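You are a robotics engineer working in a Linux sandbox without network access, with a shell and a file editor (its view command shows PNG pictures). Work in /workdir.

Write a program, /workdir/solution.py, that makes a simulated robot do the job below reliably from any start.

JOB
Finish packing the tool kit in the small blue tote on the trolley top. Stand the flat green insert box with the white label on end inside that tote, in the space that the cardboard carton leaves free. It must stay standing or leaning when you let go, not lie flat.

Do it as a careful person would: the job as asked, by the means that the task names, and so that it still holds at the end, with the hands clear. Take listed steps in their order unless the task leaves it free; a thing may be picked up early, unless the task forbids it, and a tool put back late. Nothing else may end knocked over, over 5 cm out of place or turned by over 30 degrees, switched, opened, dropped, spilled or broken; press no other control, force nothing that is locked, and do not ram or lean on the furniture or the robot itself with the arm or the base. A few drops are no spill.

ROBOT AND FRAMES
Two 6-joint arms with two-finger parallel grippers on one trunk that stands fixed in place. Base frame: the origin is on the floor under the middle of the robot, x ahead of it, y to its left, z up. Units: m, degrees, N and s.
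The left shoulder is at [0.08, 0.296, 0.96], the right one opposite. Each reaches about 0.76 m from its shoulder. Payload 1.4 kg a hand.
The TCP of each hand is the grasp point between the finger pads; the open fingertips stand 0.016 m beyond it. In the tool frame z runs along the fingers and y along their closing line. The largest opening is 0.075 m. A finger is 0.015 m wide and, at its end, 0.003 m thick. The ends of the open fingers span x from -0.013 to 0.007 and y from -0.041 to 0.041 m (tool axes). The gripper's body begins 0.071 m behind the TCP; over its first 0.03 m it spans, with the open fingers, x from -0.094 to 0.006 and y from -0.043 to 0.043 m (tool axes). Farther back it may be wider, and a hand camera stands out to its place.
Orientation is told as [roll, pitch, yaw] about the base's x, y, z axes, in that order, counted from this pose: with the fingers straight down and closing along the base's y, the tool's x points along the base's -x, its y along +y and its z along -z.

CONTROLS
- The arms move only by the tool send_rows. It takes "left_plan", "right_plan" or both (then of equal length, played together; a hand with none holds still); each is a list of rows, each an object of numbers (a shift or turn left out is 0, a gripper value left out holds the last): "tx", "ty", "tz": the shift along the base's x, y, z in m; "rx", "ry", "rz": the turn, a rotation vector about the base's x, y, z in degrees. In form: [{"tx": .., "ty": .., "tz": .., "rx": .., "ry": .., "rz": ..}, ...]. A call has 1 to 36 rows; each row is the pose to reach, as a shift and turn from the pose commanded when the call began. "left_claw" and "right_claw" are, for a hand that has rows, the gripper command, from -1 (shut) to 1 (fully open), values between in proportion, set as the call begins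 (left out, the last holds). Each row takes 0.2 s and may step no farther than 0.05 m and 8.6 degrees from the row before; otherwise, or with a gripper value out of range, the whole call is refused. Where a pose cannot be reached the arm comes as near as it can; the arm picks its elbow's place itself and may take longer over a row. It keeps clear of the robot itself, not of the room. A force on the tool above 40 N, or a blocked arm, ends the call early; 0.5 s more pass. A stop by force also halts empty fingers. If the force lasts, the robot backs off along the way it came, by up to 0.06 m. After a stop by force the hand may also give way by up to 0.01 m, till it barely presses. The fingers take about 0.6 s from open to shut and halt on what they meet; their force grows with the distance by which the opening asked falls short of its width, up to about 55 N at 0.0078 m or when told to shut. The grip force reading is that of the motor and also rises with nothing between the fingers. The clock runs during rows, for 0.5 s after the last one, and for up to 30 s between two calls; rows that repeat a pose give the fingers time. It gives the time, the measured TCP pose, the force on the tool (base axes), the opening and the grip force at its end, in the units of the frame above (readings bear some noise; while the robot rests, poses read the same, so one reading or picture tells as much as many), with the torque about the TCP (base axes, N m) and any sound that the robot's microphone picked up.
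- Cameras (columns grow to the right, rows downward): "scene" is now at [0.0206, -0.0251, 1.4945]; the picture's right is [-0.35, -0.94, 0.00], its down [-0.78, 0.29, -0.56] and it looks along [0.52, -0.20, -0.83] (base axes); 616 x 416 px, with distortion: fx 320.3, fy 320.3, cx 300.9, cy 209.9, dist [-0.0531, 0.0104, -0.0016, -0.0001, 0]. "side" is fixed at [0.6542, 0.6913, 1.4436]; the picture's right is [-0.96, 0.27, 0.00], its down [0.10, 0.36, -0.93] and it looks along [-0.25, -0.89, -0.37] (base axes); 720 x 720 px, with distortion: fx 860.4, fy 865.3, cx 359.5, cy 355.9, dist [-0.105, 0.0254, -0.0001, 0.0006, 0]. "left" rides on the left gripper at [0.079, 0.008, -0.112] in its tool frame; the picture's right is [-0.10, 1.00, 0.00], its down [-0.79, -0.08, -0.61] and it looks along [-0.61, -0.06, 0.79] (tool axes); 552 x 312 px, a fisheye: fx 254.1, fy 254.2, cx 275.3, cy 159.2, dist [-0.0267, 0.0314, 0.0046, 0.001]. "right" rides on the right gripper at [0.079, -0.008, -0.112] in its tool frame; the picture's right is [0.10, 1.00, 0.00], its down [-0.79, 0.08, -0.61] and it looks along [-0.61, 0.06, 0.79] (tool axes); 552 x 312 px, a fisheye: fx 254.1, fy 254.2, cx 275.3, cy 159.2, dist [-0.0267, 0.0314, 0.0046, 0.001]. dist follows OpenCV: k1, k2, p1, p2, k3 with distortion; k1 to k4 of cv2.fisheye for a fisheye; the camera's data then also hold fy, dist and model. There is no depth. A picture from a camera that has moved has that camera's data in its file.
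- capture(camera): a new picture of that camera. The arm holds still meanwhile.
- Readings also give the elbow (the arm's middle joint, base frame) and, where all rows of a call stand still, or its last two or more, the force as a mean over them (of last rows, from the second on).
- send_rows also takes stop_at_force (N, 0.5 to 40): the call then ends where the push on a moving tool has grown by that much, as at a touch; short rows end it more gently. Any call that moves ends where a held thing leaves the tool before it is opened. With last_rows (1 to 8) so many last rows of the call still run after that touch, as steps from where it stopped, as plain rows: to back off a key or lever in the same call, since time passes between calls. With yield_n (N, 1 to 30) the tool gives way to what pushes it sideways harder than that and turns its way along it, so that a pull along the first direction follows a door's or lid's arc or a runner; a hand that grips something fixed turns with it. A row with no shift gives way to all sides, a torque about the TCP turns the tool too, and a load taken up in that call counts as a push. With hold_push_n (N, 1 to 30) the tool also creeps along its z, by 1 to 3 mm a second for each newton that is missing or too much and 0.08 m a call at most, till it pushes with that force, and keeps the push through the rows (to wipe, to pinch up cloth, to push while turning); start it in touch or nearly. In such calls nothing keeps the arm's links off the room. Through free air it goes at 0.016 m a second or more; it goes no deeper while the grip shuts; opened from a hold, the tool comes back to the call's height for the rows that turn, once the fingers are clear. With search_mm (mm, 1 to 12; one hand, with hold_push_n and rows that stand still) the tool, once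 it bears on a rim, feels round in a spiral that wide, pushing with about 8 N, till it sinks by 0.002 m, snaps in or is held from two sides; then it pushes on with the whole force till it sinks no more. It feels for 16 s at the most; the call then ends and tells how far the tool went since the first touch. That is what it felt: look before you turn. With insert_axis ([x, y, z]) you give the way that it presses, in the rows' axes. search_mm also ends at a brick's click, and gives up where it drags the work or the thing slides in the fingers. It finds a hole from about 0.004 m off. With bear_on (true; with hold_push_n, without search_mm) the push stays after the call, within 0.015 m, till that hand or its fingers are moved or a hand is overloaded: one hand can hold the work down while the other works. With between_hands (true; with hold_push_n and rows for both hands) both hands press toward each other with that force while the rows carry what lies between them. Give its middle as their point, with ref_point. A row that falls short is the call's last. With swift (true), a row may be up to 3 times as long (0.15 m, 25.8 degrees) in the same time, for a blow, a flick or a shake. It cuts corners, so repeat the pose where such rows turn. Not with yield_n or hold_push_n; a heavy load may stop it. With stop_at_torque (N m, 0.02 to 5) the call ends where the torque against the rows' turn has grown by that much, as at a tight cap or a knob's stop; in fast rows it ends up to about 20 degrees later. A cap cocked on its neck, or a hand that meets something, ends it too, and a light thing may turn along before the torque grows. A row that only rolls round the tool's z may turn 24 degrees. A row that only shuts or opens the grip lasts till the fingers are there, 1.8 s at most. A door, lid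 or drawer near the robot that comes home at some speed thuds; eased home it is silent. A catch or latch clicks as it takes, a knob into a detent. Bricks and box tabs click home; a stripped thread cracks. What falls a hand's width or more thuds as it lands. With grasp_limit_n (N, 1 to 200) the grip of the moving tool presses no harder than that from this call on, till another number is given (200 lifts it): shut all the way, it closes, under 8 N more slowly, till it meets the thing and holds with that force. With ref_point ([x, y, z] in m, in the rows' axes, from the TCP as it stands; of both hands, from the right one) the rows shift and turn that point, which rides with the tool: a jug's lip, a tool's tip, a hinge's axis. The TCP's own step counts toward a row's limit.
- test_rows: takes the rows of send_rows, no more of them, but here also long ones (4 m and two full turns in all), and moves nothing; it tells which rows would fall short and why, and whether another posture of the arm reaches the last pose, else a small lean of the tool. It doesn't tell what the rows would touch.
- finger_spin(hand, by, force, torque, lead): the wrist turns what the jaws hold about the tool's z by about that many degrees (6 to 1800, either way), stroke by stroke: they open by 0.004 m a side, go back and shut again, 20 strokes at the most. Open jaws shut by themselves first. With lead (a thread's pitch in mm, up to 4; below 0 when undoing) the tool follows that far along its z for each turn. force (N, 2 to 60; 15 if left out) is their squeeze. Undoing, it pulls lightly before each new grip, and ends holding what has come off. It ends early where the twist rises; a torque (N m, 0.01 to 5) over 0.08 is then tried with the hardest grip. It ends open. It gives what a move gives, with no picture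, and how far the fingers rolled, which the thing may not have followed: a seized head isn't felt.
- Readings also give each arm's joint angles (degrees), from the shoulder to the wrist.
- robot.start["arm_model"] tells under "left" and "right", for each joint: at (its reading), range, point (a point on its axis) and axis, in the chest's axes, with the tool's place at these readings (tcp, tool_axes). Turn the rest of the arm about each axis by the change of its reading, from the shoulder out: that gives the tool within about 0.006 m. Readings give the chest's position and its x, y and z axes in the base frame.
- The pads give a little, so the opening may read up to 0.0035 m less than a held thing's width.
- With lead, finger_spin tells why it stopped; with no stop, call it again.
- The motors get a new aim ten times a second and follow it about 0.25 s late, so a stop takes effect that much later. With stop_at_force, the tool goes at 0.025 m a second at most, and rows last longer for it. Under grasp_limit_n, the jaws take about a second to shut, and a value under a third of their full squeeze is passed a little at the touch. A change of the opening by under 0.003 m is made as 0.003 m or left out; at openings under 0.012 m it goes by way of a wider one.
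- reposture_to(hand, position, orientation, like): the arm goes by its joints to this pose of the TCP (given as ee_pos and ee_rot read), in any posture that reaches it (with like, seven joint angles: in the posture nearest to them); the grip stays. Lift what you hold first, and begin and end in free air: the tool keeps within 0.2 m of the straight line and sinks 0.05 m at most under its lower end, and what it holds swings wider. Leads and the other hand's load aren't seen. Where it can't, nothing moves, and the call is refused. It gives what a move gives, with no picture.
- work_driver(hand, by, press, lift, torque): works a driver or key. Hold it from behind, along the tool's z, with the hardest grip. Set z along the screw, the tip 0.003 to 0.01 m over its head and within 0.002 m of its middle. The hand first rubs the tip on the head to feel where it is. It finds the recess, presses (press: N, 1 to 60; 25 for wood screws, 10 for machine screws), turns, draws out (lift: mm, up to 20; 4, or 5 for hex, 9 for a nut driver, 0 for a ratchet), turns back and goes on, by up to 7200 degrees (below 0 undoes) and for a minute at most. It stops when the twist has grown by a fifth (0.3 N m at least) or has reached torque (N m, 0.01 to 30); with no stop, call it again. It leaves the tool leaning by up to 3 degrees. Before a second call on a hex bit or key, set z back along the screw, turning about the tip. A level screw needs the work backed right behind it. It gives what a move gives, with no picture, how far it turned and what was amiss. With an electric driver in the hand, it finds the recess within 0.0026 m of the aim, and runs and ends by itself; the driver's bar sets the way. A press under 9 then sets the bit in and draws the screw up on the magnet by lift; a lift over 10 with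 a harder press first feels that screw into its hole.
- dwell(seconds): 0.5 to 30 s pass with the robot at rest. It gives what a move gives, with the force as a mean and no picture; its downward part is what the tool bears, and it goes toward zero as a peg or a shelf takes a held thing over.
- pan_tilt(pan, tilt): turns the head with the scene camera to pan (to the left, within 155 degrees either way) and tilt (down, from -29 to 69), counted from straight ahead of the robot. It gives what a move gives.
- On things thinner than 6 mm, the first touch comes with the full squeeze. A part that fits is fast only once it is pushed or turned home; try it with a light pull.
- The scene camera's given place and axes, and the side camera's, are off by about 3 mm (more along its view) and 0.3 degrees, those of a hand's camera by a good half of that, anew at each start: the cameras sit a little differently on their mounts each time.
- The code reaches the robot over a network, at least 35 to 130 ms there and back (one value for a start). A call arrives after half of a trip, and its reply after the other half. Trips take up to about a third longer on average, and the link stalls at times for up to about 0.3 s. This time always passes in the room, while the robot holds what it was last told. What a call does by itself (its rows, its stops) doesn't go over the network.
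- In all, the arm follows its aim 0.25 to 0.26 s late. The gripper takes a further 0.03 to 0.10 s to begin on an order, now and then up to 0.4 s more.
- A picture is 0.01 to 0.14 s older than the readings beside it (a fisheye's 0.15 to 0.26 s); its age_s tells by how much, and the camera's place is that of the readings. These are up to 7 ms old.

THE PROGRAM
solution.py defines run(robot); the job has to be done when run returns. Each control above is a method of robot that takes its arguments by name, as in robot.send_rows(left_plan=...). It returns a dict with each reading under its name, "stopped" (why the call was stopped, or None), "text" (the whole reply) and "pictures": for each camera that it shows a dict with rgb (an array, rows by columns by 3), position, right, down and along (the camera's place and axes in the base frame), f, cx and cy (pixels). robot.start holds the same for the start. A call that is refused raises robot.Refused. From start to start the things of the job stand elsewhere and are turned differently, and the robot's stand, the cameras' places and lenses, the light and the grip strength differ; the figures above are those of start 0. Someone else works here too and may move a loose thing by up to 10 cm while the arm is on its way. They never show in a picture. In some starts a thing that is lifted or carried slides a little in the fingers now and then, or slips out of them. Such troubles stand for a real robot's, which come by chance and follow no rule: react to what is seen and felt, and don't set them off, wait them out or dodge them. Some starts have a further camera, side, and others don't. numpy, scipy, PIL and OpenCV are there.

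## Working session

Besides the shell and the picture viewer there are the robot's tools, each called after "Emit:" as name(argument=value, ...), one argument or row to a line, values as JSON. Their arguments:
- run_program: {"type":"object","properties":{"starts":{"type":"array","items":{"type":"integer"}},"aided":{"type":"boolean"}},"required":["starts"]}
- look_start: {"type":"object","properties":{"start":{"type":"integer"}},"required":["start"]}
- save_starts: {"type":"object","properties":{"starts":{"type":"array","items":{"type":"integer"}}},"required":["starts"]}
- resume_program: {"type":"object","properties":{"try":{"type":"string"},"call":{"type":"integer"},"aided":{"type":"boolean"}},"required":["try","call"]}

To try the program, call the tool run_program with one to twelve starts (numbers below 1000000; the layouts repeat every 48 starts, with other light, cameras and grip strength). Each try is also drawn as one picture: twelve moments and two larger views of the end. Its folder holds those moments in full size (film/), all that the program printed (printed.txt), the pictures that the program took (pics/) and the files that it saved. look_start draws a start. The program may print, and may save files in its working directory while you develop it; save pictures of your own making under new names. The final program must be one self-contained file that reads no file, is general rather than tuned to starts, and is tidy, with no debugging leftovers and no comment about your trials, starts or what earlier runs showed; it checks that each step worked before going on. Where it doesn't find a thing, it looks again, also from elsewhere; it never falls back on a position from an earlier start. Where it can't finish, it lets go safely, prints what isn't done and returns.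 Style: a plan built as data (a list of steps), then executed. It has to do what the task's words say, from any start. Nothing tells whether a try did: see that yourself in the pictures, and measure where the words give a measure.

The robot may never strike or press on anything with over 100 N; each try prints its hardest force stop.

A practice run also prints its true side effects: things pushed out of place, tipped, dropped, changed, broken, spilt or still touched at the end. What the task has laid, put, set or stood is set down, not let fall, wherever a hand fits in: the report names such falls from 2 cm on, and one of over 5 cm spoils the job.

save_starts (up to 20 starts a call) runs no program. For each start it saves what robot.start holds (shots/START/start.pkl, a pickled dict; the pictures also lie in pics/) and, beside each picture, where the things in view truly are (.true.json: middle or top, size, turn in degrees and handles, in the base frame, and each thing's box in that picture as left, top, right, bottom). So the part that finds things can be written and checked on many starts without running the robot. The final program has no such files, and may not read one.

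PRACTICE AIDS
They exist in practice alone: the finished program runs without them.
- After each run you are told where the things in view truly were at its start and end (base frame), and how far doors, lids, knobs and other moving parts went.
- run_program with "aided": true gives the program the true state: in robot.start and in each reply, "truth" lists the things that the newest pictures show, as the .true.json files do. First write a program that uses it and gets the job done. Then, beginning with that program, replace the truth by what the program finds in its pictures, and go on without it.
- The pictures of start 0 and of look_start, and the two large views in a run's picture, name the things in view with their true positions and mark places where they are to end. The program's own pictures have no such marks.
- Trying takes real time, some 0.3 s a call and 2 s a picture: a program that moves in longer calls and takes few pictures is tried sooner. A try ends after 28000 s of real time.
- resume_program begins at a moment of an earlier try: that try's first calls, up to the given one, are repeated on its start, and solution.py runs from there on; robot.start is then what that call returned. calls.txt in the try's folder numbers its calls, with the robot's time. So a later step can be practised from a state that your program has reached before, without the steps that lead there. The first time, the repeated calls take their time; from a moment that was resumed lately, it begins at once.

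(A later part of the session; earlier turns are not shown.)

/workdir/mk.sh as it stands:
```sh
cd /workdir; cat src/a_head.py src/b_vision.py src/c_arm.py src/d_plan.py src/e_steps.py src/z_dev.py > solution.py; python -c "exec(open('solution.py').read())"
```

```bash
cd /workdir && cat src/c_arm.py src/d_plan.py
```

```text
# ------------------------------------------------------ the arm and its room

BASE = np.array([0.06, -0.30, 0.96])
SHOULDER_OUT = 0.02
LINKS = np.array([0.264, 0.2523, 0.074])
ELBOW_BEND = 13.76
WRIST = np.array([-0.044, 0.0, -0.1663])
JOINT_RANGE = np.array([[-148, -88, 2, -88, 2, -118], [173, 118, 175, 88, 178, 118]])
TIP = 0.016
FULL_OPENING = 0.075
BOX_POINTS = grid(np.linspace(-0.5, 0.5, 9), (-0.5, 0.5), (-0.5, 0.5)).T * BOX


def arm_chain(joints):
    """Tool poses, places of the elbow and the two wrist joints, and the wrist's frames."""
    swing, shoulder, elbow, pitch, side, roll = np.moveaxis(joints, -1, 0)
    slopes = np.radians(np.stack([shoulder, shoulder + elbow - ELBOW_BEND, shoulder + elbow + pitch], -1))
    out, up = np.cumsum(LINKS * np.sin(slopes), -1), np.cumsum(LINKS * np.cos(slopes), -1)
    knots = BASE + place(turn("z", swing), np.stack([SHOULDER_OUT + out, 0 * out, up], -1))
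    wrist = turn("z", swing) @ turn("y", shoulder + elbow + pitch)
    wrist[..., :3, 3] = knots[..., 2, :]
    return wrist @ turn("x", side - 90) @ turn("z", roll) @ shift(*-WRIST), knots, wrist


def solve_arm(poses):
    """Joint angles for tool poses, and the ease of each: below 0 it is out of reach."""
    x, y, z = np.moveaxis(place(poses, WRIST[None])[..., 0, :] - BASE, -1, 0)
    swing = np.degrees(np.arctan2(y, x))
    m = turn("z", -swing) @ poses
    pitch = np.arctan2(m[..., 0, 2], m[..., 2, 2]) % (2 * np.pi)
    side = np.arcsin(np.clip(-m[..., 1, 2], -1, 1))
    roll = np.arctan2(m[..., 1, 0], m[..., 1, 1])
    upper, fore, stub = LINKS
    out, up = np.hypot(x, y) - SHOULDER_OUT - stub * np.sin(pitch), z - stub * np.cos(pitch)
    span = np.hypot(out, up)
    bend = np.arccos(np.clip((span ** 2 - upper ** 2 - fore ** 2) / (2 * upper * fore), -1, 1))
    shoulder = np.degrees(np.arctan2(out, up) - np.arctan2(fore * np.sin(bend), upper + fore * np.cos(bend)))
    elbow = np.degrees(bend) + ELBOW_BEND
    joints = np.stack([swing, shoulder, elbow, np.degrees(pitch) - shoulder - elbow,
                       np.degrees(side) + 90, np.degrees(roll)], -1)
    to_stops = np.minimum(joints - JOINT_RANGE[0], JOINT_RANGE[1] - joints).min(-1)
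    return joints, np.minimum(upper + fore - span, 0.002 * to_stops)


def hand_balls(opening):
    """Balls (x, y, z, radius; tool frame) that cover the hand, the four at its tips first."""
    half = opening / 2
    wide = max(0.045, half + 0.026)
    tip = [(-0.009, 0.002, TIP), (0.007, 0.002, TIP), (0.007, 0.005, 0.006), (-0.016, 0.004, 0.007), (-0.022, 0.005, 0)]
    balls = [[(x, s * (half + y), z, 0) for x, y, z in tip for s in (-1, 1)]]
    for s in (-1, 1):
        balls += [np.linspace((0.007, s * (half + 0.009), -0.008, 0), (0.007, s * wide, -0.06, 0), 5),
                  np.linspace((-0.031, s * (half + 0.007), -0.011, 0), (-0.05, s * (half + 0.012), -0.033, 0), 3),
                  np.linspace((-0.07, s * (half + 0.015), -0.044, 0), (-0.095, s * wide, -0.055, 0), 3)]
        balls += [np.linspace((0.008, s * wide, z, 0), (-0.097, s * wide, z, 0), 8) for z in (-0.058, -0.08)]
    balls += [np.linspace((x, -0.03, -0.072, 0.01), (x, 0.03, -0.072, 0.01), 4) for x in (-0.002, -0.088)]
    balls += [np.linspace((-0.044, 0, -0.1, 0.033), (-0.044, 0, -0.17, 0.033), 4),
              np.linspace((-0.01, -0.004, -0.112, 0.008), (0.07, -0.008, -0.122, 0.008), 8),
              [(0.084, -0.008, -0.122, 0.021), (-0.088, 0, -0.105, 0.02)]]
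    return np.concatenate(balls)


def outside(points, half):
    """Signed distance of points from a rectangle or cuboid round the origin."""
    beyond = np.abs(points) - half
    return np.linalg.norm(np.maximum(beyond, 0), axis=-1) + np.minimum(beyond.max(-1), 0)


class Room(namedtuple("Room", "top tote carton clutter tried", defaults=[()])):
    """The top's outline, the tote's pose, the carton's stretch in it, other things and tool poses tried in vain."""

    def on_top(self, point):
        """How far inside the edge of the top a point lies."""
        return cv2.pointPolygonTest(self.top, (float(point[0]), float(point[1])), True)

    def in_tote(self, point):
        return outside(place(np.linalg.inv(self.tote), point[None])[0, :2], TOTE[:2] / 2) < 0

    def distance(self, points):
        """Distance of points from all that stands on or beside the top."""
        local = place(np.linalg.inv(self.tote), points)
        wall = np.maximum(outside(local[..., :2], RIM[:2] / 2), -outside(local[..., :2], TOTE_INSIDE / 2))
        above = local[..., 2] - TOTE[2]
        gaps = [np.where((wall > 0) & (above > 0), np.hypot(wall, above), np.maximum(wall, above)),
                outside(local - (np.mean(self.carton), 0, 0),
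                        (np.ptp(self.carton) / 2, 0.035, TOTE_FLOOR - TOP + CARTON_HEIGHT)),
                points[..., 1] - self.top[:, 1].min() + 0.025]
        gaps += [outside(place(np.linalg.inv(pose), points), half) for pose, half in self.clutter]
        return np.min(gaps, axis=0)

    def box_gap(self, poses):
        """For poses of the box, its distance from the other things."""
        return self.distance(place(poses, BOX_POINTS)).min(-1)

    def clearance(self, joints, opening, grip=None):
        """The least gap round the arm and the box in its grip; fingertips may touch the top."""
        tool, knots, wrist = arm_chain(joints)
        balls = hand_balls(opening)
        if grip is not None:
            balls = np.r_[balls, np.c_[place(np.linalg.inv(grip), BOX_POINTS), np.zeros(len(BOX_POINTS))]]
        share = np.linspace(0, 1, 5)[:, None]
        forearm = knots[..., 1:2, :] * (1 - share) + knots[..., :1, :] * share
        motor = place(wrist, np.array([(-0.045, 0, 0), (-0.07, 0, 0)]))
        points = np.concatenate([place(tool, balls[:, :3]), forearm, motor], -2)
        radii = np.r_[balls[:, 3], 0.05, 0.035, 0.035, 0.04, 0.06, 0.04, 0.04]
        height = points[..., 2] - TOP
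        height[..., np.flatnonzero(np.linalg.norm(balls[:, :3], axis=1) < 0.075)] += 0.03
        return (np.minimum(self.distance(points), height) - radii).min(-1)

    def leeway(self, poses, opening):
        """For tool poses, the lesser of the clearance and the (scaled) ease of reach."""
        joints, ease = solve_arm(poses)
        ease, within = np.array(0.7 * ease), ease > 0
        ease[within] = np.minimum(ease[within], self.clearance(joints[within], opening))
        return ease


def claw(opening):
    return 2 * opening / FULL_OPENING - 1


class Trouble(Exception):
    """A step did not work."""


class Hand:
    """The right arm, moved by rows, with its newest reading."""

    def __init__(self, robot):
        self.robot = robot
        self.reading = robot.start

    @property
    def pose(self):
        roll, pitch, yaw = self.reading["right_ee_rot"]
        return shift(*self.reading["right_ee_pos"]) @ turn("z", yaw) @ turn("y", pitch) @ turn("x", roll) @ turn("y", 180)

    @property
    def joints(self):
        return np.delete(self.reading["right_joint angles"], 2)

    @property
    def opening(self):
        return self.reading["right_gripper_width"]

    def follow(self, poses, **options):
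        """Run through the poses; tells whether that went without a stop."""
        origin = self.pose
        for first in range(0, len(poses), 36):
            part = poses[first:first + 36]
            rows = [dict(zip(("tx", "ty", "tz", "rx", "ry", "rz"), difference(pose, origin).tolist()))
                    for pose in part]
            self.reading = self.robot.send_rows(right_plan=rows, **options)
            if self.reading["stopped"]:
                return False
            origin = part[-1]
        return True

    def glide(self, goal, stride=0.015, **options):
        """Go to a pose along a straight line."""
        start = self.pose
        change = difference(goal, start)
        count = int(max(np.linalg.norm(change[:3]) / stride, np.linalg.norm(change[3:]) / 5)) + 1
        return self.follow([nudged(start, change * k / count) for k in range(1, count + 1)], **options)

    def settle(self, goal, tolerance=0.0015, stride=0.015):
        """Go to a pose and make up for the joints' sag and friction."""
        for _ in range(5):
            if not self.glide(goal, stride):
                raise Trouble(self.reading["stopped"])
            miss = difference(goal, self.pose)
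            if np.linalg.norm(miss[:3]) < tolerance and np.linalg.norm(miss[3:]) < 1.5:
                return
        if np.linalg.norm(miss[:3]) > tolerance + 0.006:
            raise Trouble("the hand does not get to its place")

    def travel(self, room, joints, grip=None, **options):
        """Go to a set of joint angles, clear of what stands in the room."""
        if not self.follow(route(room, self.joints, joints, self.opening, grip), **options):
            raise Trouble(self.reading["stopped"])

    def jaws(self, opening, **options):
        self.follow([self.pose] * 4, right_claw=claw(opening), **options)

    def look(self, camera):
        return self.robot.capture(camera=camera)["pictures"][camera]


def route(room, start, goal, opening, grip=None):
    """Tool poses from one set of joint angles to another, arching over or round what is in the way."""
    t = np.linspace(0, 1, 121)[:, None]
    blend, arch = t * t * (3 - 2 * t), np.sin(np.pi * t)
    best = -np.inf, None
    for swing, lift in sorted(product((0, -8, -16), (0, 8, 16, 24, 34)), key=lambda way: way[1] - 2 * way[0]):
        joints = start + (goal - start) * blend + arch * (swing, -lift, 0, 0, 0, 0)
        gaps = room.clearance(joints, opening, grip) if room else np.ones(len(t))
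        wanted = np.minimum(0.035, np.minimum(gaps[0] + 0.1 * t[:, 0], gaps[-1] + 0.1 * (1 - t[:, 0])))
        if (gaps - wanted).min() > best[0]:
            best = (gaps - wanted).min(), joints, gaps.min() - min(0.003, gaps[0], gaps[-1])
        if best[0] > -0.004:
            break
    if best[2] < -0.003:
        raise Trouble("no free way for the arm")
    poses = arm_chain(best[1])[0]
    moves = np.array([difference(b, a) for a, b in zip(poses, poses[1:])])
    stride = 0.032 if grip is None else 0.02
    effort = np.maximum(np.linalg.norm(moves[:, :3], axis=1) / stride, np.linalg.norm(moves[:, 3:], axis=1) / 6.5)
    effort = np.r_[0, np.cumsum(effort + 0.03)]
    marks = np.linspace(0, effort[-1], int(effort[-1]) + 2)[1:]
    return arm_chain(np.stack([np.interp(marks, effort, angles) for angles in best[1].T], -1))[0]


# ------------------------------------------------------- choosing the moves

GRIP_OPENING = 0.062
RELEASE_OPENING = 0.054
DRAG_OPENING = 0.014
END_GRIP = 0.031
LOOK_FROM = 0.05
FOOT = shift(-BOX[0] / 2, 0, -BOX[2] / 2)
WALLS = (0, 90, 180, 270)

Move = namedtuple("Move", "kind box grip opening goal")
Stand = namedtuple("Stand", "wall above final leeway")


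def grip_on_box(end=0.0, along=0.0, tilt=0.0, twist=0.0, roll=0.0, opening=GRIP_OPENING, height=0.001):
    """Tool poses in the box's frame, with the lowest fingertip at height over the top.

    end turns the whole about the box's upright, along moves the fingers away
    from the middle and tilt points them toward the hand's camera.
    """
    attitude = turn("z", twist) @ turn("x", roll) @ turn("y", 180 + np.asarray(tilt)) @ shift(z=-TIP)
    lowest = place(attitude, hand_balls(opening)[:4, :3])[..., 2].min(-1)
    return turn("z", end) @ shift(along, 0, height - BOX[2] / 2 - lowest) @ attitude


def backed_off(pose, distance):
    """The tool drawn up from the top and a little toward its camera, which then sees the whole box."""
    way = pose[..., :3, 0] * (0.4, 0.4, 0) + (0, 0, 1)
    way *= distance / np.linalg.norm(way, axis=-1, keepdims=True)
    return shift(*np.moveaxis(way, -1, 0)) @ pose


def squared(grip):
    """The grip once the fingers have shut and turned the box into line with them."""
    x, y = grip[:2, 1] * np.sign(grip[1, 1])
    return shift(grip[0, 3]) @ turn("z", np.degrees(np.arctan2(x, y))) @ shift(*-grip[:2, 3]) @ grip


def approach_leeway(room, poses, opening):
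    """The leeway at tool poses and on the way to them; none where the like has been tried twice in vain."""
    leeway = np.minimum(room.leeway(poses, opening), room.leeway(backed_off(poses, LOOK_FROM), opening))
    tries = sum(np.linalg.norm((poses - pose) * (1, 1, 1, 12), axis=(-2, -1)) < 0.5 for pose in room.tried)
    return np.where(tries < 2, leeway, 0)


def within_reach(goal, planned, pivot):
    """The goal, turned about a frame on the tool toward the planned attitude as far as the reach asks."""
    spin = difference(planned, goal) * (0, 0, 0, 1, 1, 1)
    poses = np.array([nudged(goal @ pivot, spin * share) for share in (0, 0.4, 0.7, 1)]) @ np.linalg.inv(pivot)
    return poses[np.argmax(np.minimum(solve_arm(poses)[1], 0.006))]


def between(start, goal, count):
    """Poses on the straight way from start to goal, both included."""
    change = difference(goal, start)
    return np.array([nudged(start, change * share) for share in np.linspace(0, 1, count)])


def low_way(room, start, goal, grip):
    """The stops of a way that keeps the held box near the top, or None."""
    shifted = nudged(start, difference(goal, start) * (1, 1, 1, 0, 0, 0))
    for stops in ([goal], [shifted, goal]):
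        poses = np.concatenate([between(a, b, 20) for a, b in zip([start] + stops, stops)])
        joints, ease = solve_arm(poses)
        gaps = room.clearance(joints, BOX[1], grip)
        if (ease[1:].min() > 0 and np.abs(np.diff(joints, axis=0)).max() < 25
                and gaps.min() > min(0.008, gaps[0] - 0.002)):
            return stops
    return None


def leaning_box(tote, wall, along, lean, foot_to_wall):
    """Poses of the box with its back to a wall of the tote and its top leaning that way."""
    depth = np.where(wall % 180 == 0, *TOTE_INSIDE) / 2
    foot = tote @ turn("z", wall) @ shift(depth - foot_to_wall, along, TOTE_FLOOR - TOP)
    return foot @ turn("y", lean - 90) @ np.linalg.inv(FOOT)


def resting_boxes(room, wall):
    """The poses in which the box stands on end beside the carton, leaning on this wall."""
    along, lean = grid(np.arange(-0.08, 0.081, 0.004), (8, 14, 20, 26))
    boxes = leaning_box(room.tote, wall, along, lean, BOX[0] * np.sin(np.radians(lean)))
    return boxes[room.box_gap(boxes) > -0.004]


def choose_stand(room, grip, walls=WALLS, least=0.005):
    """Where a box in this grip is best stood, with the pose above it to start from, or None.

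    It is let go past its tipping point, so that it sinks against the wall, and
    with its foot near enough to the wall not to slide away.
    """
    wall, along, lean, foot_to_wall = grid(walls, np.arange(-0.05, 0.051, 0.005),
                                           (15.5, 17, 18.5), (0.031, 0.034))
    boxes = leaning_box(room.tote, wall, along, lean, foot_to_wall)
    length = place(np.linalg.inv(room.tote), boxes[:, :3, 3])[:, 0]
    beside = np.maximum(room.carton[0] - length, length - room.carton[1]) - BOX[1] / 2
    leeway = np.minimum(room.leeway(boxes @ grip, RELEASE_OPENING), beside / 2)
    merit = np.minimum(leeway, 0.009) + 0.05 * beside - 0.001 * np.abs(lean - 17) - 0.8 * foot_to_wall
    for k in [k for k in np.argsort(-merit) if leeway[k] > least][:4]:
        facing = room.tote @ turn("z", wall[k])
        facing[:3, 3] = (boxes[k] @ grip)[:3, 3]
        back, raised, swung = grid((0.015, 0.03, 0.045), (0, 7, 14), (0, -10, 10))
        starts = (facing @ shift(-back, 0, TOTE[2] + 0.02) @ turn("z", swung) @ turn("y", -raised)
                  @ np.linalg.inv(facing) @ boxes[k])
        ways = np.array([between(start, boxes[k], 12) for start in starts])
        gaps = np.minimum(room.leeway(ways @ grip, BOX[1]), room.box_gap(ways) + 0.012)
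        ease = np.minimum(gaps, np.linspace(0.02, 0.01, 12)) - np.linspace(0.02, 0.01, 12)
        best = np.argmax(ease.min(1) - 0.02 * back - 1e-4 * (raised + np.abs(swung)))
        if gaps[best].min() > least:
            return Stand(wall[k], starts[best], boxes[k], min(gaps[best].min(), leeway[k]))
    return None


def upright_grips(room):
    """Grips near either end from which the box can be stood in the tote with reach to spare."""
    tilts, leeway = np.arange(10, 26, 3), 0
    for farther, weight in ((0, 2), (0.018, 1)):
        there = room._replace(tote=shift(farther) @ room.tote)
        stands = [choose_stand(there, grip_on_box(0, END_GRIP, tilt), least=0.002) for tilt in tilts]
        leeway += weight * np.array([min(stand.leeway, 0.008) if stand else 0 for stand in stands])
    if leeway.max() <= 0:
        raise Trouble("no wall of the tote can be reached")
    end, tilt = grid((0, 180), tilts[leeway >= 0.9 * leeway.max()])
    return grip_on_box(end, END_GRIP, tilt)[np.argsort(np.abs(tilt - 19))]


def carrying_grips():
    """Grips for setting the box down elsewhere, the surest first."""
    end, along, tilt, twist, roll = grid((0, 180), (0, -0.018, -0.033, 0.018, 0.033), np.arange(-40, 21, 10),
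                                         (0, -10, 10, -20, 20), (0, -6, 6))
    cost = 150 * np.abs(along) + 0.1 * np.abs(tilt + 10) + 0.4 * np.abs(twist) + 1.2 * np.abs(roll)
    return grip_on_box(end, along, tilt, twist, roll)[np.argsort(cost)]


def lies_free(room, poses, gap):
    on_top = np.array([min(room.on_top(corner) for corner in corners) for corners in place(poses, cuboid(BOX)[:4])])
    return (on_top > 0.025) & (room.box_gap(poses) > gap)


def resting_places(room, box, grips):
    """Free places on the top where one of the grips is easy, the best and nearest first."""
    x, y, yaw = grid(np.arange(0.32, 0.58, 0.025), np.arange(-0.42, 0.0, 0.025), np.arange(0, 360, 15))
    places = shift(x, y, TOP + BOX[2] / 2) @ turn("z", yaw)
    places = places[lies_free(room, places, 0.035)]
    leeway = np.max([approach_leeway(room, places @ grip, GRIP_OPENING) for grip in grips], axis=0)
    cost = (-np.minimum(leeway, 0.032) + 0.03 * np.linalg.norm(places[:, :3, 3] - box[:3, 3], axis=1)
            - 0.003 * places[:, :3, 0] @ box[:3, 0])
    return places[[k for k in np.argsort(cost) if leeway[k] > 0.02]]


def choose_carry(room, box, final_grips):
    """A grip and a place to set the box down where a final grip is easy, or None."""
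    places, grips = resting_places(room, box, final_grips), carrying_grips()
    here = approach_leeway(room, box @ grips, GRIP_OPENING)
    for wanted in (0.018, 0.009):
        for grip in grips[here > wanted][:40]:
            fits = approach_leeway(room, places @ squared(grip), GRIP_OPENING) > 0.015
            if fits.any():
                return Move("carry", box, grip, GRIP_OPENING, places[fits][0])
    return None


def dragging_grips(way, hooked):
    """Fingertip poses, with their costs, that move the box along a way told in its own frame.

    Hooked fingers reach down behind the box. The others bear on its lid, which
    asks for less reach but counts on friction.
    """
    spots = (0.012, 0.018, 0.024) if hooked else (0, -0.018, 0.018, -0.034, 0.034)
    end, spot, tilt, roll = grid(np.arange(0, 360, 15), spots, np.arange(-45, 1, 9), (0, -12, 12, -24, 24, -40, 40, -55, 55))
    cost = 0.2 * np.abs(spot) + 2e-4 * np.abs(roll) + 1e-4 * np.abs(tilt + 16)
    if not hooked:
        return shift(spot) @ grip_on_box(end, 0, tilt, 0, roll, DRAG_OPENING, BOX[2] + 0.004), cost
    side = np.argmax(np.abs(way) / BOX[:2])
    behind = np.outer(-way, BOX[side] / 2 / abs(way[side]) + spot)
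    grips = shift(*behind) @ grip_on_box(end, 0, tilt, 0, roll, DRAG_OPENING, 0.003)
    clear = outside(place(grips, hand_balls(DRAG_OPENING)[:, :3]), BOX / 2).min(-1) > 0.003
    clear &= abs(way[side]) > 0.8
    return grips[clear], (cost + 0.006 * np.abs(grips[:, side, 1]))[clear]


def choose_drag(room, box):
    """Fingertips on the box and a place to drag it to where it is easier to take, or None."""
    way, stroke = grid(np.radians(np.arange(0, 360, 22.5)), (0.04, 0.07, 0.10))
    goals = shift(stroke * np.cos(way), stroke * np.sin(way)) @ box
    free = room.box_gap(np.array([between(box, goal, 5) for goal in goals])).min(1) > min(room.box_gap(box), 0.015) - 0.002
    free &= lies_free(room, goals, 0.015)
    later = carrying_grips()[:250]
    now, *merit = (min(approach_leeway(room, pose @ later, GRIP_OPENING).max(), 0.028) for pose in [box, *goals[free]])
    ranked = [goals[free][k] for k in np.argsort(0.05 * stroke[free] - merit) if merit[k] > now + 0.004]
    for hooked, goal in product((True, False), ranked):
        way = (goal - box)[:3, 3] @ box[:3, :2]
        grips, cost = dragging_grips(way / np.linalg.norm(way), hooked)
        leeway = approach_leeway(room, box @ grips, DRAG_OPENING)
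        grips, cost, leeway = (part[leeway > 0.004] for part in (grips, cost, leeway))
        leeway = np.minimum(leeway, room.leeway(between(box, goal, 5)[1:, None] @ grips, DRAG_OPENING).min(0))
        if np.any(leeway > 0.004):
            best = np.argmax(np.where(leeway > 0.004, np.minimum(leeway, 0.02) - cost, -np.inf))
            return Move("hook" if hooked else "drag", box, grips[best], DRAG_OPENING, goal)
    return None


def choose_move(room, box):
    """Stand the box in the tote if it lies right for that, else bring it to lie better."""
    grips = upright_grips(room)
    leeway = approach_leeway(room, box @ grips, GRIP_OPENING)
    if leeway.max() > 0.012:
        grip = grips[np.argmax(np.minimum(leeway, 0.018))]
        end_for_end = turn("z", 0 if grip[0, 3] > 0 else 180)
        return Move("stand", box @ end_for_end, end_for_end @ grip, GRIP_OPENING, None)
    move = choose_carry(room, box, grips) or choose_drag(room, box)
    if move is None:
        raise Trouble("the box lies out of reach")
    return move
```

```bash
cd /workdir && cat src/e_steps.py src/z_dev.py; cat rel.py; cat nt.sh
```

```text
# --------------------------------------------------------------- the steps

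PARK = np.array([-6.0, -28, 85, 75, 90, 0])
HEAD_VIEWS = [(-15, 48), (-32, 44), (5, 52)]
LOOKOUTS = np.array([(-22, 18, 85, 10, 62, -105), (0, 20, 65, 40, 90, -95)])
GRIP_FORCE = 20
IN_SIGHT = (0.02, 0.02, 0.008, 4, 4, 10)
SEEN_AGAIN = (0.006, 0.006, 0.006, 1.5, 1.5, 3)
IN_THE_FINGERS = (0.012, 0.002, 0.008, 2, 15, 4)
HALF_HIDDEN = (0.012, 0.002, 0.004, 0.05, 0.05, 0.05)
READING_ERROR = (0.012, 0.012, 0.012, 5, 5, 5)
LIKE = 0.6
ROUNDS = 20

Step = namedtuple("Step", "title action arguments", defaults=[()])


class Job:
    """What is known of the work place, and the steps that act on it."""

    def __init__(self, robot):
        self.robot, self.hand = robot, Hand(robot)
        self.room = self.label_up = self.move = None
        self.seen = self.face = self.grip = self.stand = self.way_out = None
        self.holding = self.done = False
        self.tried = []

    def park(self):
        hand = self.hand
        if self.room is None and hand.pose[2, 3] < TOP + 0.1:
            hand.glide(shift(-0.02, 0, TOP + 0.1 - hand.pose[2, 3]) @ hand.pose, 0.03)
        hand.travel(self.room, PARK)

    def head_views(self):
        """Pictures of the top from the head, each of which renews the room."""
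        for pan, tilt in HEAD_VIEWS:
            self.robot.pan_tilt(pan=pan, tilt=tilt)
            picture = self.hand.look("scene")
            top, tote = find_top(picture), find_tote(picture)
            carton = tote is not None and find_carton(picture, tote)
            if top is not None and carton:
                self.room = Room(top, tote, carton, find_clutter(picture, top), self.tried)
                yield picture

    def hand_views(self):
        """Pictures from the hand of what the tote hides from the head."""
        for joints in LOOKOUTS if self.room else []:
            x, y, _ = self.room.tote[:3, 3] - BASE
            self.hand.travel(self.room, joints + (np.degrees(np.arctan2(y, x)), 0, 0, 0, 0, 0), right_claw=1)
            picture = self.hand.look("right")
            tote, share = fit_tote(picture, self.room.tote, READING_ERROR, 30)
            note('lookout', share, difference(tote, self.room.tote))
            yield seen_from(picture, tote @ np.linalg.inv(self.room.tote)) if share > 0.5 else picture

    def choose_from(self, picture):
        """Choose the next move if the picture shows the box on the top; tells whether it does."""
        found = find_box(picture, self.room)
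        if found:
            box, self.label_up = found
            self.move = choose_move(self.room, box)
        return bool(found)

    def survey(self):
        for picture in self.head_views():
            self.done = self.stand is not None and shows_box(picture, resting_boxes(self.room, self.stand.wall))
            if self.done or self.choose_from(picture):
                return
        if not any(self.choose_from(picture) for picture in self.hand_views()):
            raise Trouble("the box is not to be seen on the top")

    def go_over(self, move):
        self.tried.append(move.box @ move.grip)
        self.hand.travel(self.room, solve_arm(backed_off(move.box @ move.grip, LOOK_FROM))[0],
                         right_claw=claw(move.opening))

    def sight(self, move):
        """Find the box with the hand's camera and remember the look of its face."""
        picture = self.hand.look("right")
        x, y, z = move.box[:3, 3]
        guesses = [move.box]
        for height in z - BOX[2] / 2 + np.array([0, -0.01, 0.01]):
            for guess in match_box(picture, height, (x - 0.1, x + 0.1, y - 0.1, y + 0.1), self.label_up, 0.4):
                guesses.append(guess if guess[:3, 0] @ move.box[:3, 0] > 0 else guess @ turn("z", 180))
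        fits = [fit_box(picture, guess, self.label_up, IN_SIGHT, 10) for guess in guesses]
        self.seen, share = max(fits, key=lambda fit: fit[1] - 0.01 * np.linalg.norm(difference(fit[0], move.box)[3:5]))
        moved = difference(self.seen, move.box)
        note('sight', share, moved)
        if share < 0.6 or np.linalg.norm(moved[:3]) > 0.03 or np.linalg.norm(moved[3:]) > 15:
            raise Trouble("the box is not where it was")
        self.face = Face(self.label_up, face_view(picture, self.seen, self.label_up))

    def close_in(self, move, distance, tolerance):
        """Bring the fingers to a distance from their place on the box and see the box from there."""
        hand = self.hand
        goal = backed_off(self.seen @ move.grip, distance)
        hand.settle(within_reach(goal, move.box @ move.grip, shift(z=TIP)), tolerance)
        seen, fit = track_face(hand.look("right"), self.face, [self.seen], SEEN_AGAIN)
        note('miss', fit, (np.linalg.inv(seen) @ hand.pose @ shift(z=TIP) - move.grip @ shift(z=TIP))[:3, 3], difference(seen, move.box))
        if fit < LIKE or np.linalg.norm((seen - self.seen)[:3, 3]) > 0.015:
            raise Trouble("the box is not where it was")
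        self.seen, self.grip = seen, np.linalg.inv(seen) @ hand.pose

    def straddle(self, move):
        for _ in range(3):
            self.close_in(move, 0, 0.0015)
            miss = np.abs(((self.grip - move.grip) @ shift(z=TIP))[:3, 3])
            if np.all(miss < (0.004, 0.004, 0.002)):
                return
        if np.any(miss > (0.008, 0.008, 0.005)):
            raise Trouble("the fingers do not get to the box")

    def drag(self, move):
        hand = self.hand
        hand.settle(within_reach(self.seen @ move.grip, move.box @ move.grip, shift(z=TIP)), 0.002)
        if move.kind == "drag":
            hand.glide(shift(z=-0.011) @ hand.pose, 0.004)
        note('pressed', hand.pose[:3, 3], hand.reading['right_ft_force'])
        hand.glide(shift(*(move.goal - move.box)[:2, 3], -0.003) @ hand.pose, 0.008)

    def holds(self):
        return self.holding and abs(self.hand.opening - BOX[1]) < 0.005

    def check_hold(self):
        if not self.holds():
            raise Trouble("the box is not in the fingers")

    def grasp(self):
        self.hand.jaws(0, grasp_limit_n=GRIP_FORCE)
        self.holding, self.grip = True, squared(self.grip)
        self.check_hold()
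        self.tried.clear()

    def lift(self):
        """Raise the box a little, and away from whatever it lies near."""
        poses = shift(*grid((0, -0.008, 0.008), (0, -0.008, 0.008)), 0.021) @ self.hand.pose
        leeway = np.minimum(self.room.leeway(poses, BOX[1]), self.room.box_gap(poses @ np.linalg.inv(self.grip)))
        self.hand.settle(poses[np.argmax(np.minimum(leeway, 0.015))], 0.008, 0.01)
        self.check_hold()

    def measure_grip(self):
        """See how the box sits in the fingers, where it may have slid; returns the picture."""
        self.check_hold()
        picture = self.hand.look("right")
        near, held = seen_from(picture, self.hand.pose), np.linalg.inv(self.grip)
        if np.isfinite(face_view(near, held, self.label_up)).mean() > 0.7:
            held, fit = track_face(near, self.face, turn("y", (0, -15, 15, -30, 30)) @ held, IN_THE_FINGERS)
        else:
            held, fit = track_face(near, self.face, [held], HALF_HIDDEN)
        note('held', fit, difference(held, np.linalg.inv(self.grip)), np.linalg.inv(held)[:3, 3], np.isfinite(face_view(near, held, self.label_up)).mean())
        if fit < LIKE:
            raise Trouble("the box has turned in the fingers")
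        slid = difference(held, np.linalg.inv(self.grip))
        if self.label_up or np.linalg.norm(slid[:3]) > 0.006 or np.linalg.norm(slid[3:]) > 7:
            self.grip = np.linalg.inv(held)
        return picture

    def check_grip(self):
        """Make sure that the fingers still have a good hold, and remember how that looks."""
        near = seen_from(self.measure_grip(), self.hand.pose)
        self.face = Face(self.label_up, face_view(near, np.linalg.inv(self.grip), self.label_up))
        along, _, up = (self.grip @ shift(z=TIP))[:3, 3]
        if up > 0.002 or along > BOX[0] / 2 - 0.003:
            raise Trouble("the box has slid to the fingertips")

    def carry(self, goal):
        """Bring the box just over a place on the top, keeping it low where the way is free."""
        over = self.laid(goal, 0.018)
        stops = low_way(self.room, self.hand.pose, over, self.grip)
        note('low way', stops and len(stops))
        if stops is None:
            self.hand.travel(self.room, solve_arm(over)[0], self.grip)
        for pose in stops or []:
            self.hand.glide(pose)
            self.check_hold()

    def laid(self, goal, height):
        """The tool's pose with the box as flat as may be and its lowest corner at height over a place."""
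        pose = within_reach(goal @ self.grip, goal @ squared(self.move.grip), np.linalg.inv(self.grip))
        lowest = place(pose @ np.linalg.inv(self.grip), cuboid(BOX))[:, 2].min()
        return shift(z=TOP + height + (self.seen - self.move.box)[2, 3] - lowest) @ pose

    def set_down(self, goal):
        self.hand.settle(self.laid(goal, 0.012), 0.003)
        self.hand.glide(shift(z=-0.015) @ self.hand.pose, 0.005)

    def sink(self):
        """Lower the box where it is until it bears on something."""
        lowest = place(self.hand.pose @ np.linalg.inv(self.grip), cuboid(BOX))[:, 2].min()
        self.hand.glide(shift(z=TOP - lowest) @ self.hand.pose, 0.005, stop_at_force=20)

    def let_go(self, opening):
        self.hand.jaws(opening)
        self.holding = False

    def back_off(self):
        self.hand.glide(backed_off(self.hand.pose, LOOK_FROM))

    def plan_stand(self, walls, least):
        stand = choose_stand(self.room, self.grip, walls, least)
        if stand is None:
            raise Trouble("the box cannot be stood from this grip")
        self.stand = stand
        f = np.linalg.inv(self.room.tote) @ stand.final
        note('stand', stand.wall, stand.leeway, (f @ FOOT)[:2, 3], np.degrees(np.arccos(f[2, 2])))

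    def tip_upright(self):
        self.plan_stand(WALLS, 0.003)
        self.hand.travel(self.room, solve_arm(self.stand.above @ self.grip)[0], self.grip)
        self.way_out = self.hand.pose

    def check_tote(self):
        picture = self.hand.look("scene")
        tote, share = fit_tote(picture, self.room.tote, ON_THE_TOP, 5)
        carton = self.room.carton + (find_carton(picture, tote) or ())
        note('check tote', share, difference(tote, self.room.tote), carton)
        if share < 0.35:
            raise Trouble("the tote is not where it was")
        self.room = self.room._replace(carton=(min(carton), max(carton)))

    def lower(self, share):
        """Lower the box part of the way, then see where the tote truly is from the hand."""
        self.plan_stand([self.stand.wall], 0)
        box = nudged(self.stand.above, share * difference(self.stand.final, self.stand.above))
        self.hand.settle(box @ self.grip, 0.006, 0.01)
        tote, fit = fit_tote(self.measure_grip(), self.room.tote, READING_ERROR, 45)
        note('tote', fit, difference(tote, self.room.tote))
        if fit > 0.6:
            self.room = self.room._replace(tote=tote)

    def touch_down(self):
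        """Set the foot on the floor; where it strays on the way down, aim off by that much and do it again."""
        self.plan_stand([self.stand.wall], 0)
        aim, grip = self.stand.final @ FOOT, np.linalg.inv(FOOT) @ self.grip
        for _ in range(3):
            self.hand.settle(shift(z=0.008) @ aim @ grip, 0.003, 0.01)
            self.hand.glide(shift(z=-0.001) @ aim @ grip, 0.005)
            self.check_hold()
            miss = difference(self.hand.pose @ np.linalg.inv(grip), self.stand.final @ FOOT)
            note('foot miss', miss)
            if np.linalg.norm(miss[:2]) < 0.007 and np.linalg.norm(miss[3:]) < 3:
                break
            aim = nudged(aim, miss * (-0.7, -0.7, 0, -0.7, -0.7, -0.7))
        if np.abs(miss[:3]).max() > 0.012 or np.linalg.norm(miss[3:]) > 5:
            raise Trouble("the foot does not get to its place")
        b = np.linalg.inv(self.room.tote) @ self.hand.pose @ np.linalg.inv(self.grip)
        note('down', (b @ FOOT)[:3, 3], np.degrees(np.arccos(b[2, 2])))
        self.hand.look("right")

    def draw_out(self):
        hand = self.hand
        hand.glide(hand.pose @ shift(z=-0.03), 0.008)
        hand.glide(shift(z=0.07) @ hand.pose @ shift(z=-0.02))
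        self.way_out = None

    def rise(self):
        if self.way_out is not None:
            self.hand.glide(self.way_out, 0.01)
            self.way_out = None


def plan_for(move):
    """The steps of one move."""
    reach = [Step("go over the box", Job.go_over, [move]),
             Step("find it with the hand's camera", Job.sight, [move]),
             Step("close in on it", Job.close_in, [move, 0.022, 0.004])]
    pick = reach + [Step("bring the fingers round it", Job.straddle, [move]),
                    Step("grasp the box", Job.grasp),
                    Step("lift it", Job.lift)]
    if move.kind in ("hook", "drag"):
        return reach + [Step("drag the box nearer", Job.drag, [move]), Step("back off", Job.back_off)]
    if move.kind == "carry":
        return pick + laying_plan(move.goal)
    return pick + [Step("check the grip", Job.check_grip),
                   Step("tip it upright over the tote", Job.tip_upright),
                   Step("check the grip again", Job.check_grip),
                   Step("check the tote", Job.check_tote),
                   Step("dip its foot into the tote", Job.lower, [0.35]),
                   Step("lower it further", Job.lower, [0.6]),
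                   Step("set its foot on the floor", Job.touch_down),
                   Step("let it lean on the wall", Job.let_go, [RELEASE_OPENING]),
                   Step("draw the hand out", Job.draw_out)]


def laying_plan(goal):
    return [Step("carry the box to a free place", Job.carry, [goal]),
            Step("set it down", Job.set_down, [goal]),
            Step("let go", Job.let_go, [GRIP_OPENING]),
            Step("back off", Job.back_off)]


def recovery_plan(job):
    """The steps that free the hand after a trouble, with the box set down first if it is held."""
    rise = [Step("rise out of the tote", Job.rise)]
    if job.holds():
        here = job.hand.pose @ np.linalg.inv(job.grip) if job.way_out is None else job.move.box
        places = resting_places(job.room, here, upright_grips(job.room))
        fitting = places[approach_leeway(job.room, places @ squared(job.move.grip), GRIP_OPENING) > 0.012]
        return rise + laying_plan(fitting[0] if len(fitting) else job.move.box)
    release = [Step("open the fingers", Job.let_go, [RELEASE_OPENING])] if job.holding else []
    return release + (rise if job.way_out is not None else [Step("back off", Job.back_off)])


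LOOKING_PLAN = [Step("move the arm out of the view", Job.park),
                Step("find the box and a move for it", Job.survey)]

LETTING_GO_PLAN = [Step("lower the box where it is", Job.sink),
                   Step("let go", Job.let_go, [RELEASE_OPENING]),
                   Step("back off", Job.back_off)]


def execute(job, plan):
    """Run the steps up to the first that fails; tells whether all worked."""
    for title, action, arguments in plan:
        try:
            action(job, *arguments)
            note('STEP', title, job)
        except (Trouble, job.robot.Refused) as trouble:
            print(f"Trouble: could not {title}: {trouble}")
            job.hand.look("scene"); job.hand.look("right")
            return False
    return True


def run(robot):
    job = Job(robot)
    for _ in range(ROUNDS):
        if not any(execute(job, LOOKING_PLAN) for _ in range(2)) or job.done:
            break
        move = job.move
        note('MOVE', move.kind, job.label_up, move.box[:2, 3], heading(move.box), move.grip[:3, 3], move.grip[:3, 2], move.goal is not None and move.goal[:2, 3])
        if execute(job, plan_for(job.move)):
            continue
        if not any(execute(job, recovery_plan(job)) for _ in range(3)) and job.holding:
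            execute(job, LETTING_GO_PLAN)
    print("The job is done." if job.done else "Not done: the box does not stand in the tote.")




# ---- development wrapper
import pickle
LOG=[]; SEEN=[0]; LINES=[]
real_print=print
def print(*a): LINES.append(' '.join(str(x) for x in a))
class Spy:
    def __init__(s,r): s.r=r; s.start=r.start; s.Refused=r.Refused
    def __getattr__(s,n):
        f=getattr(s.r,n)
        def g(**kw):
            o=f(**kw); LOG.append((n,kw,o))
            if o.get('stopped'): print('   STOP',len(LOG),o['stopped'])
            if n=='capture':
                out=[]
                for t in o.get('truth',[]):
                    if t['name']=='carbide insert box': out.append(('box',t['centre'],t['yaw'],t['tilt'],t['foot_top_z']))
                    if t['name']=='small parts tote': out.append(('tote',t['centre'][:2],t['yaw']))
                if out and out!=SEEN[0]: print('      [%d %s]'%(len(LOG),kw['camera']),*out)
                SEEN[0]=out
            return o
        return g
def note(*a):
    if a[0]=='STEP':
        h=a[2].hand; l=h.reading
        print('%d %s: t'%(len(LOG),a[1]),l['t'],l['right_ee_pos'],l['right_ee_rot'],'F',l['right_ft_force'],'w',l['right_gripper_width'],l['right_grasp_force'],'q',h.joints)
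    else: print('  ',len(LOG),*[round(float(x),3) if isinstance(x,(float,np.floating)) else x for x in a])
real_run=run
def run(robot):
    np.set_printoptions(precision=4,suppress=True,linewidth=200)
    robot=Spy(robot)
    try: real_run(robot)
    finally:
        pickle.dump((robot.start,LOG),open('log.pkl','wb')); open('notes.txt','w').write('\n'.join(LINES)+'\n')
        real_print(' '.join(l.split()[2]+('' if l.split()[3]=='True' else '(down)') if 'MOVE' in l else '!'+l.split('could not ')[1][:16].replace(' ','_') if 'Trouble' in l else 'SLIP' if 'left the tool' in l else 'STOP' if 'STOP' in l else l[:15] for l in LINES if any(w in l for w in ('STOP','Trouble','MOVE','done')))[:400])
from lg import *
import glob,os,re
for run in sorted(glob.glob('runs/'+sys.argv[1]+'_*'),key=lambda r:int(r.split('start')[1])):
    run=os.path.basename(run); L=Log(run); txt=open(f'runs/{run}/notes.txt').read()
    for m in re.finditer(r'(\d+) down \[\s*(\S+)\s+(\S+)\s+(\S+)\s*\] (\S+)',txt):
        n=int(m[1])+1; t=L.true(n); T=L.true(n,'small parts tote'); e=None
        for k in L.caps('scene'):
            if k>n: e=L.true(k); T=T or L.true(k,'small parts tote'); break
        if not t or not T: print(run,'no truth',e and e['tilt']); continue
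        tilt=t['tilt']; lean=abs(90-tilt); foot=t['centre'][0]-.048*np.sin(np.radians(lean))+.0065
        print(run.ljust(14),'wall %.0f/%.0f'%(1e3*(.067+float(m[3])),1e3*(T['centre'][0]+.067-foot)),'side %.0f/%.0f'%(1e3*float(m[2]),1e3*(t['centre'][1]-T['centre'][1])),
          'z %.0f/%.0f'%(1e3*(float(m[4])-.005),1e3*(t['foot_top_z'][0]-.905)),'lean %.0f/%.0f'%(90-float(m[5]),lean),'yaw %.0f'%((t['yaw']+90)%180-90),'end',e and abs(90-e['tilt']),'tote',T['centre'][:2])
grep -v -E "go over|find it|move the arm|look over|back off|let go|open the|check the tote|grasp the" runs/$1/notes.txt | sed -E "s/ q \[.*//; s/\('tote'.*//; s/ F \[[^]]*\]//; s/  +/ /g" | cut -c1-150
```

```bash
cd /workdir && sh mk.sh && echo built
```

```text
built
```

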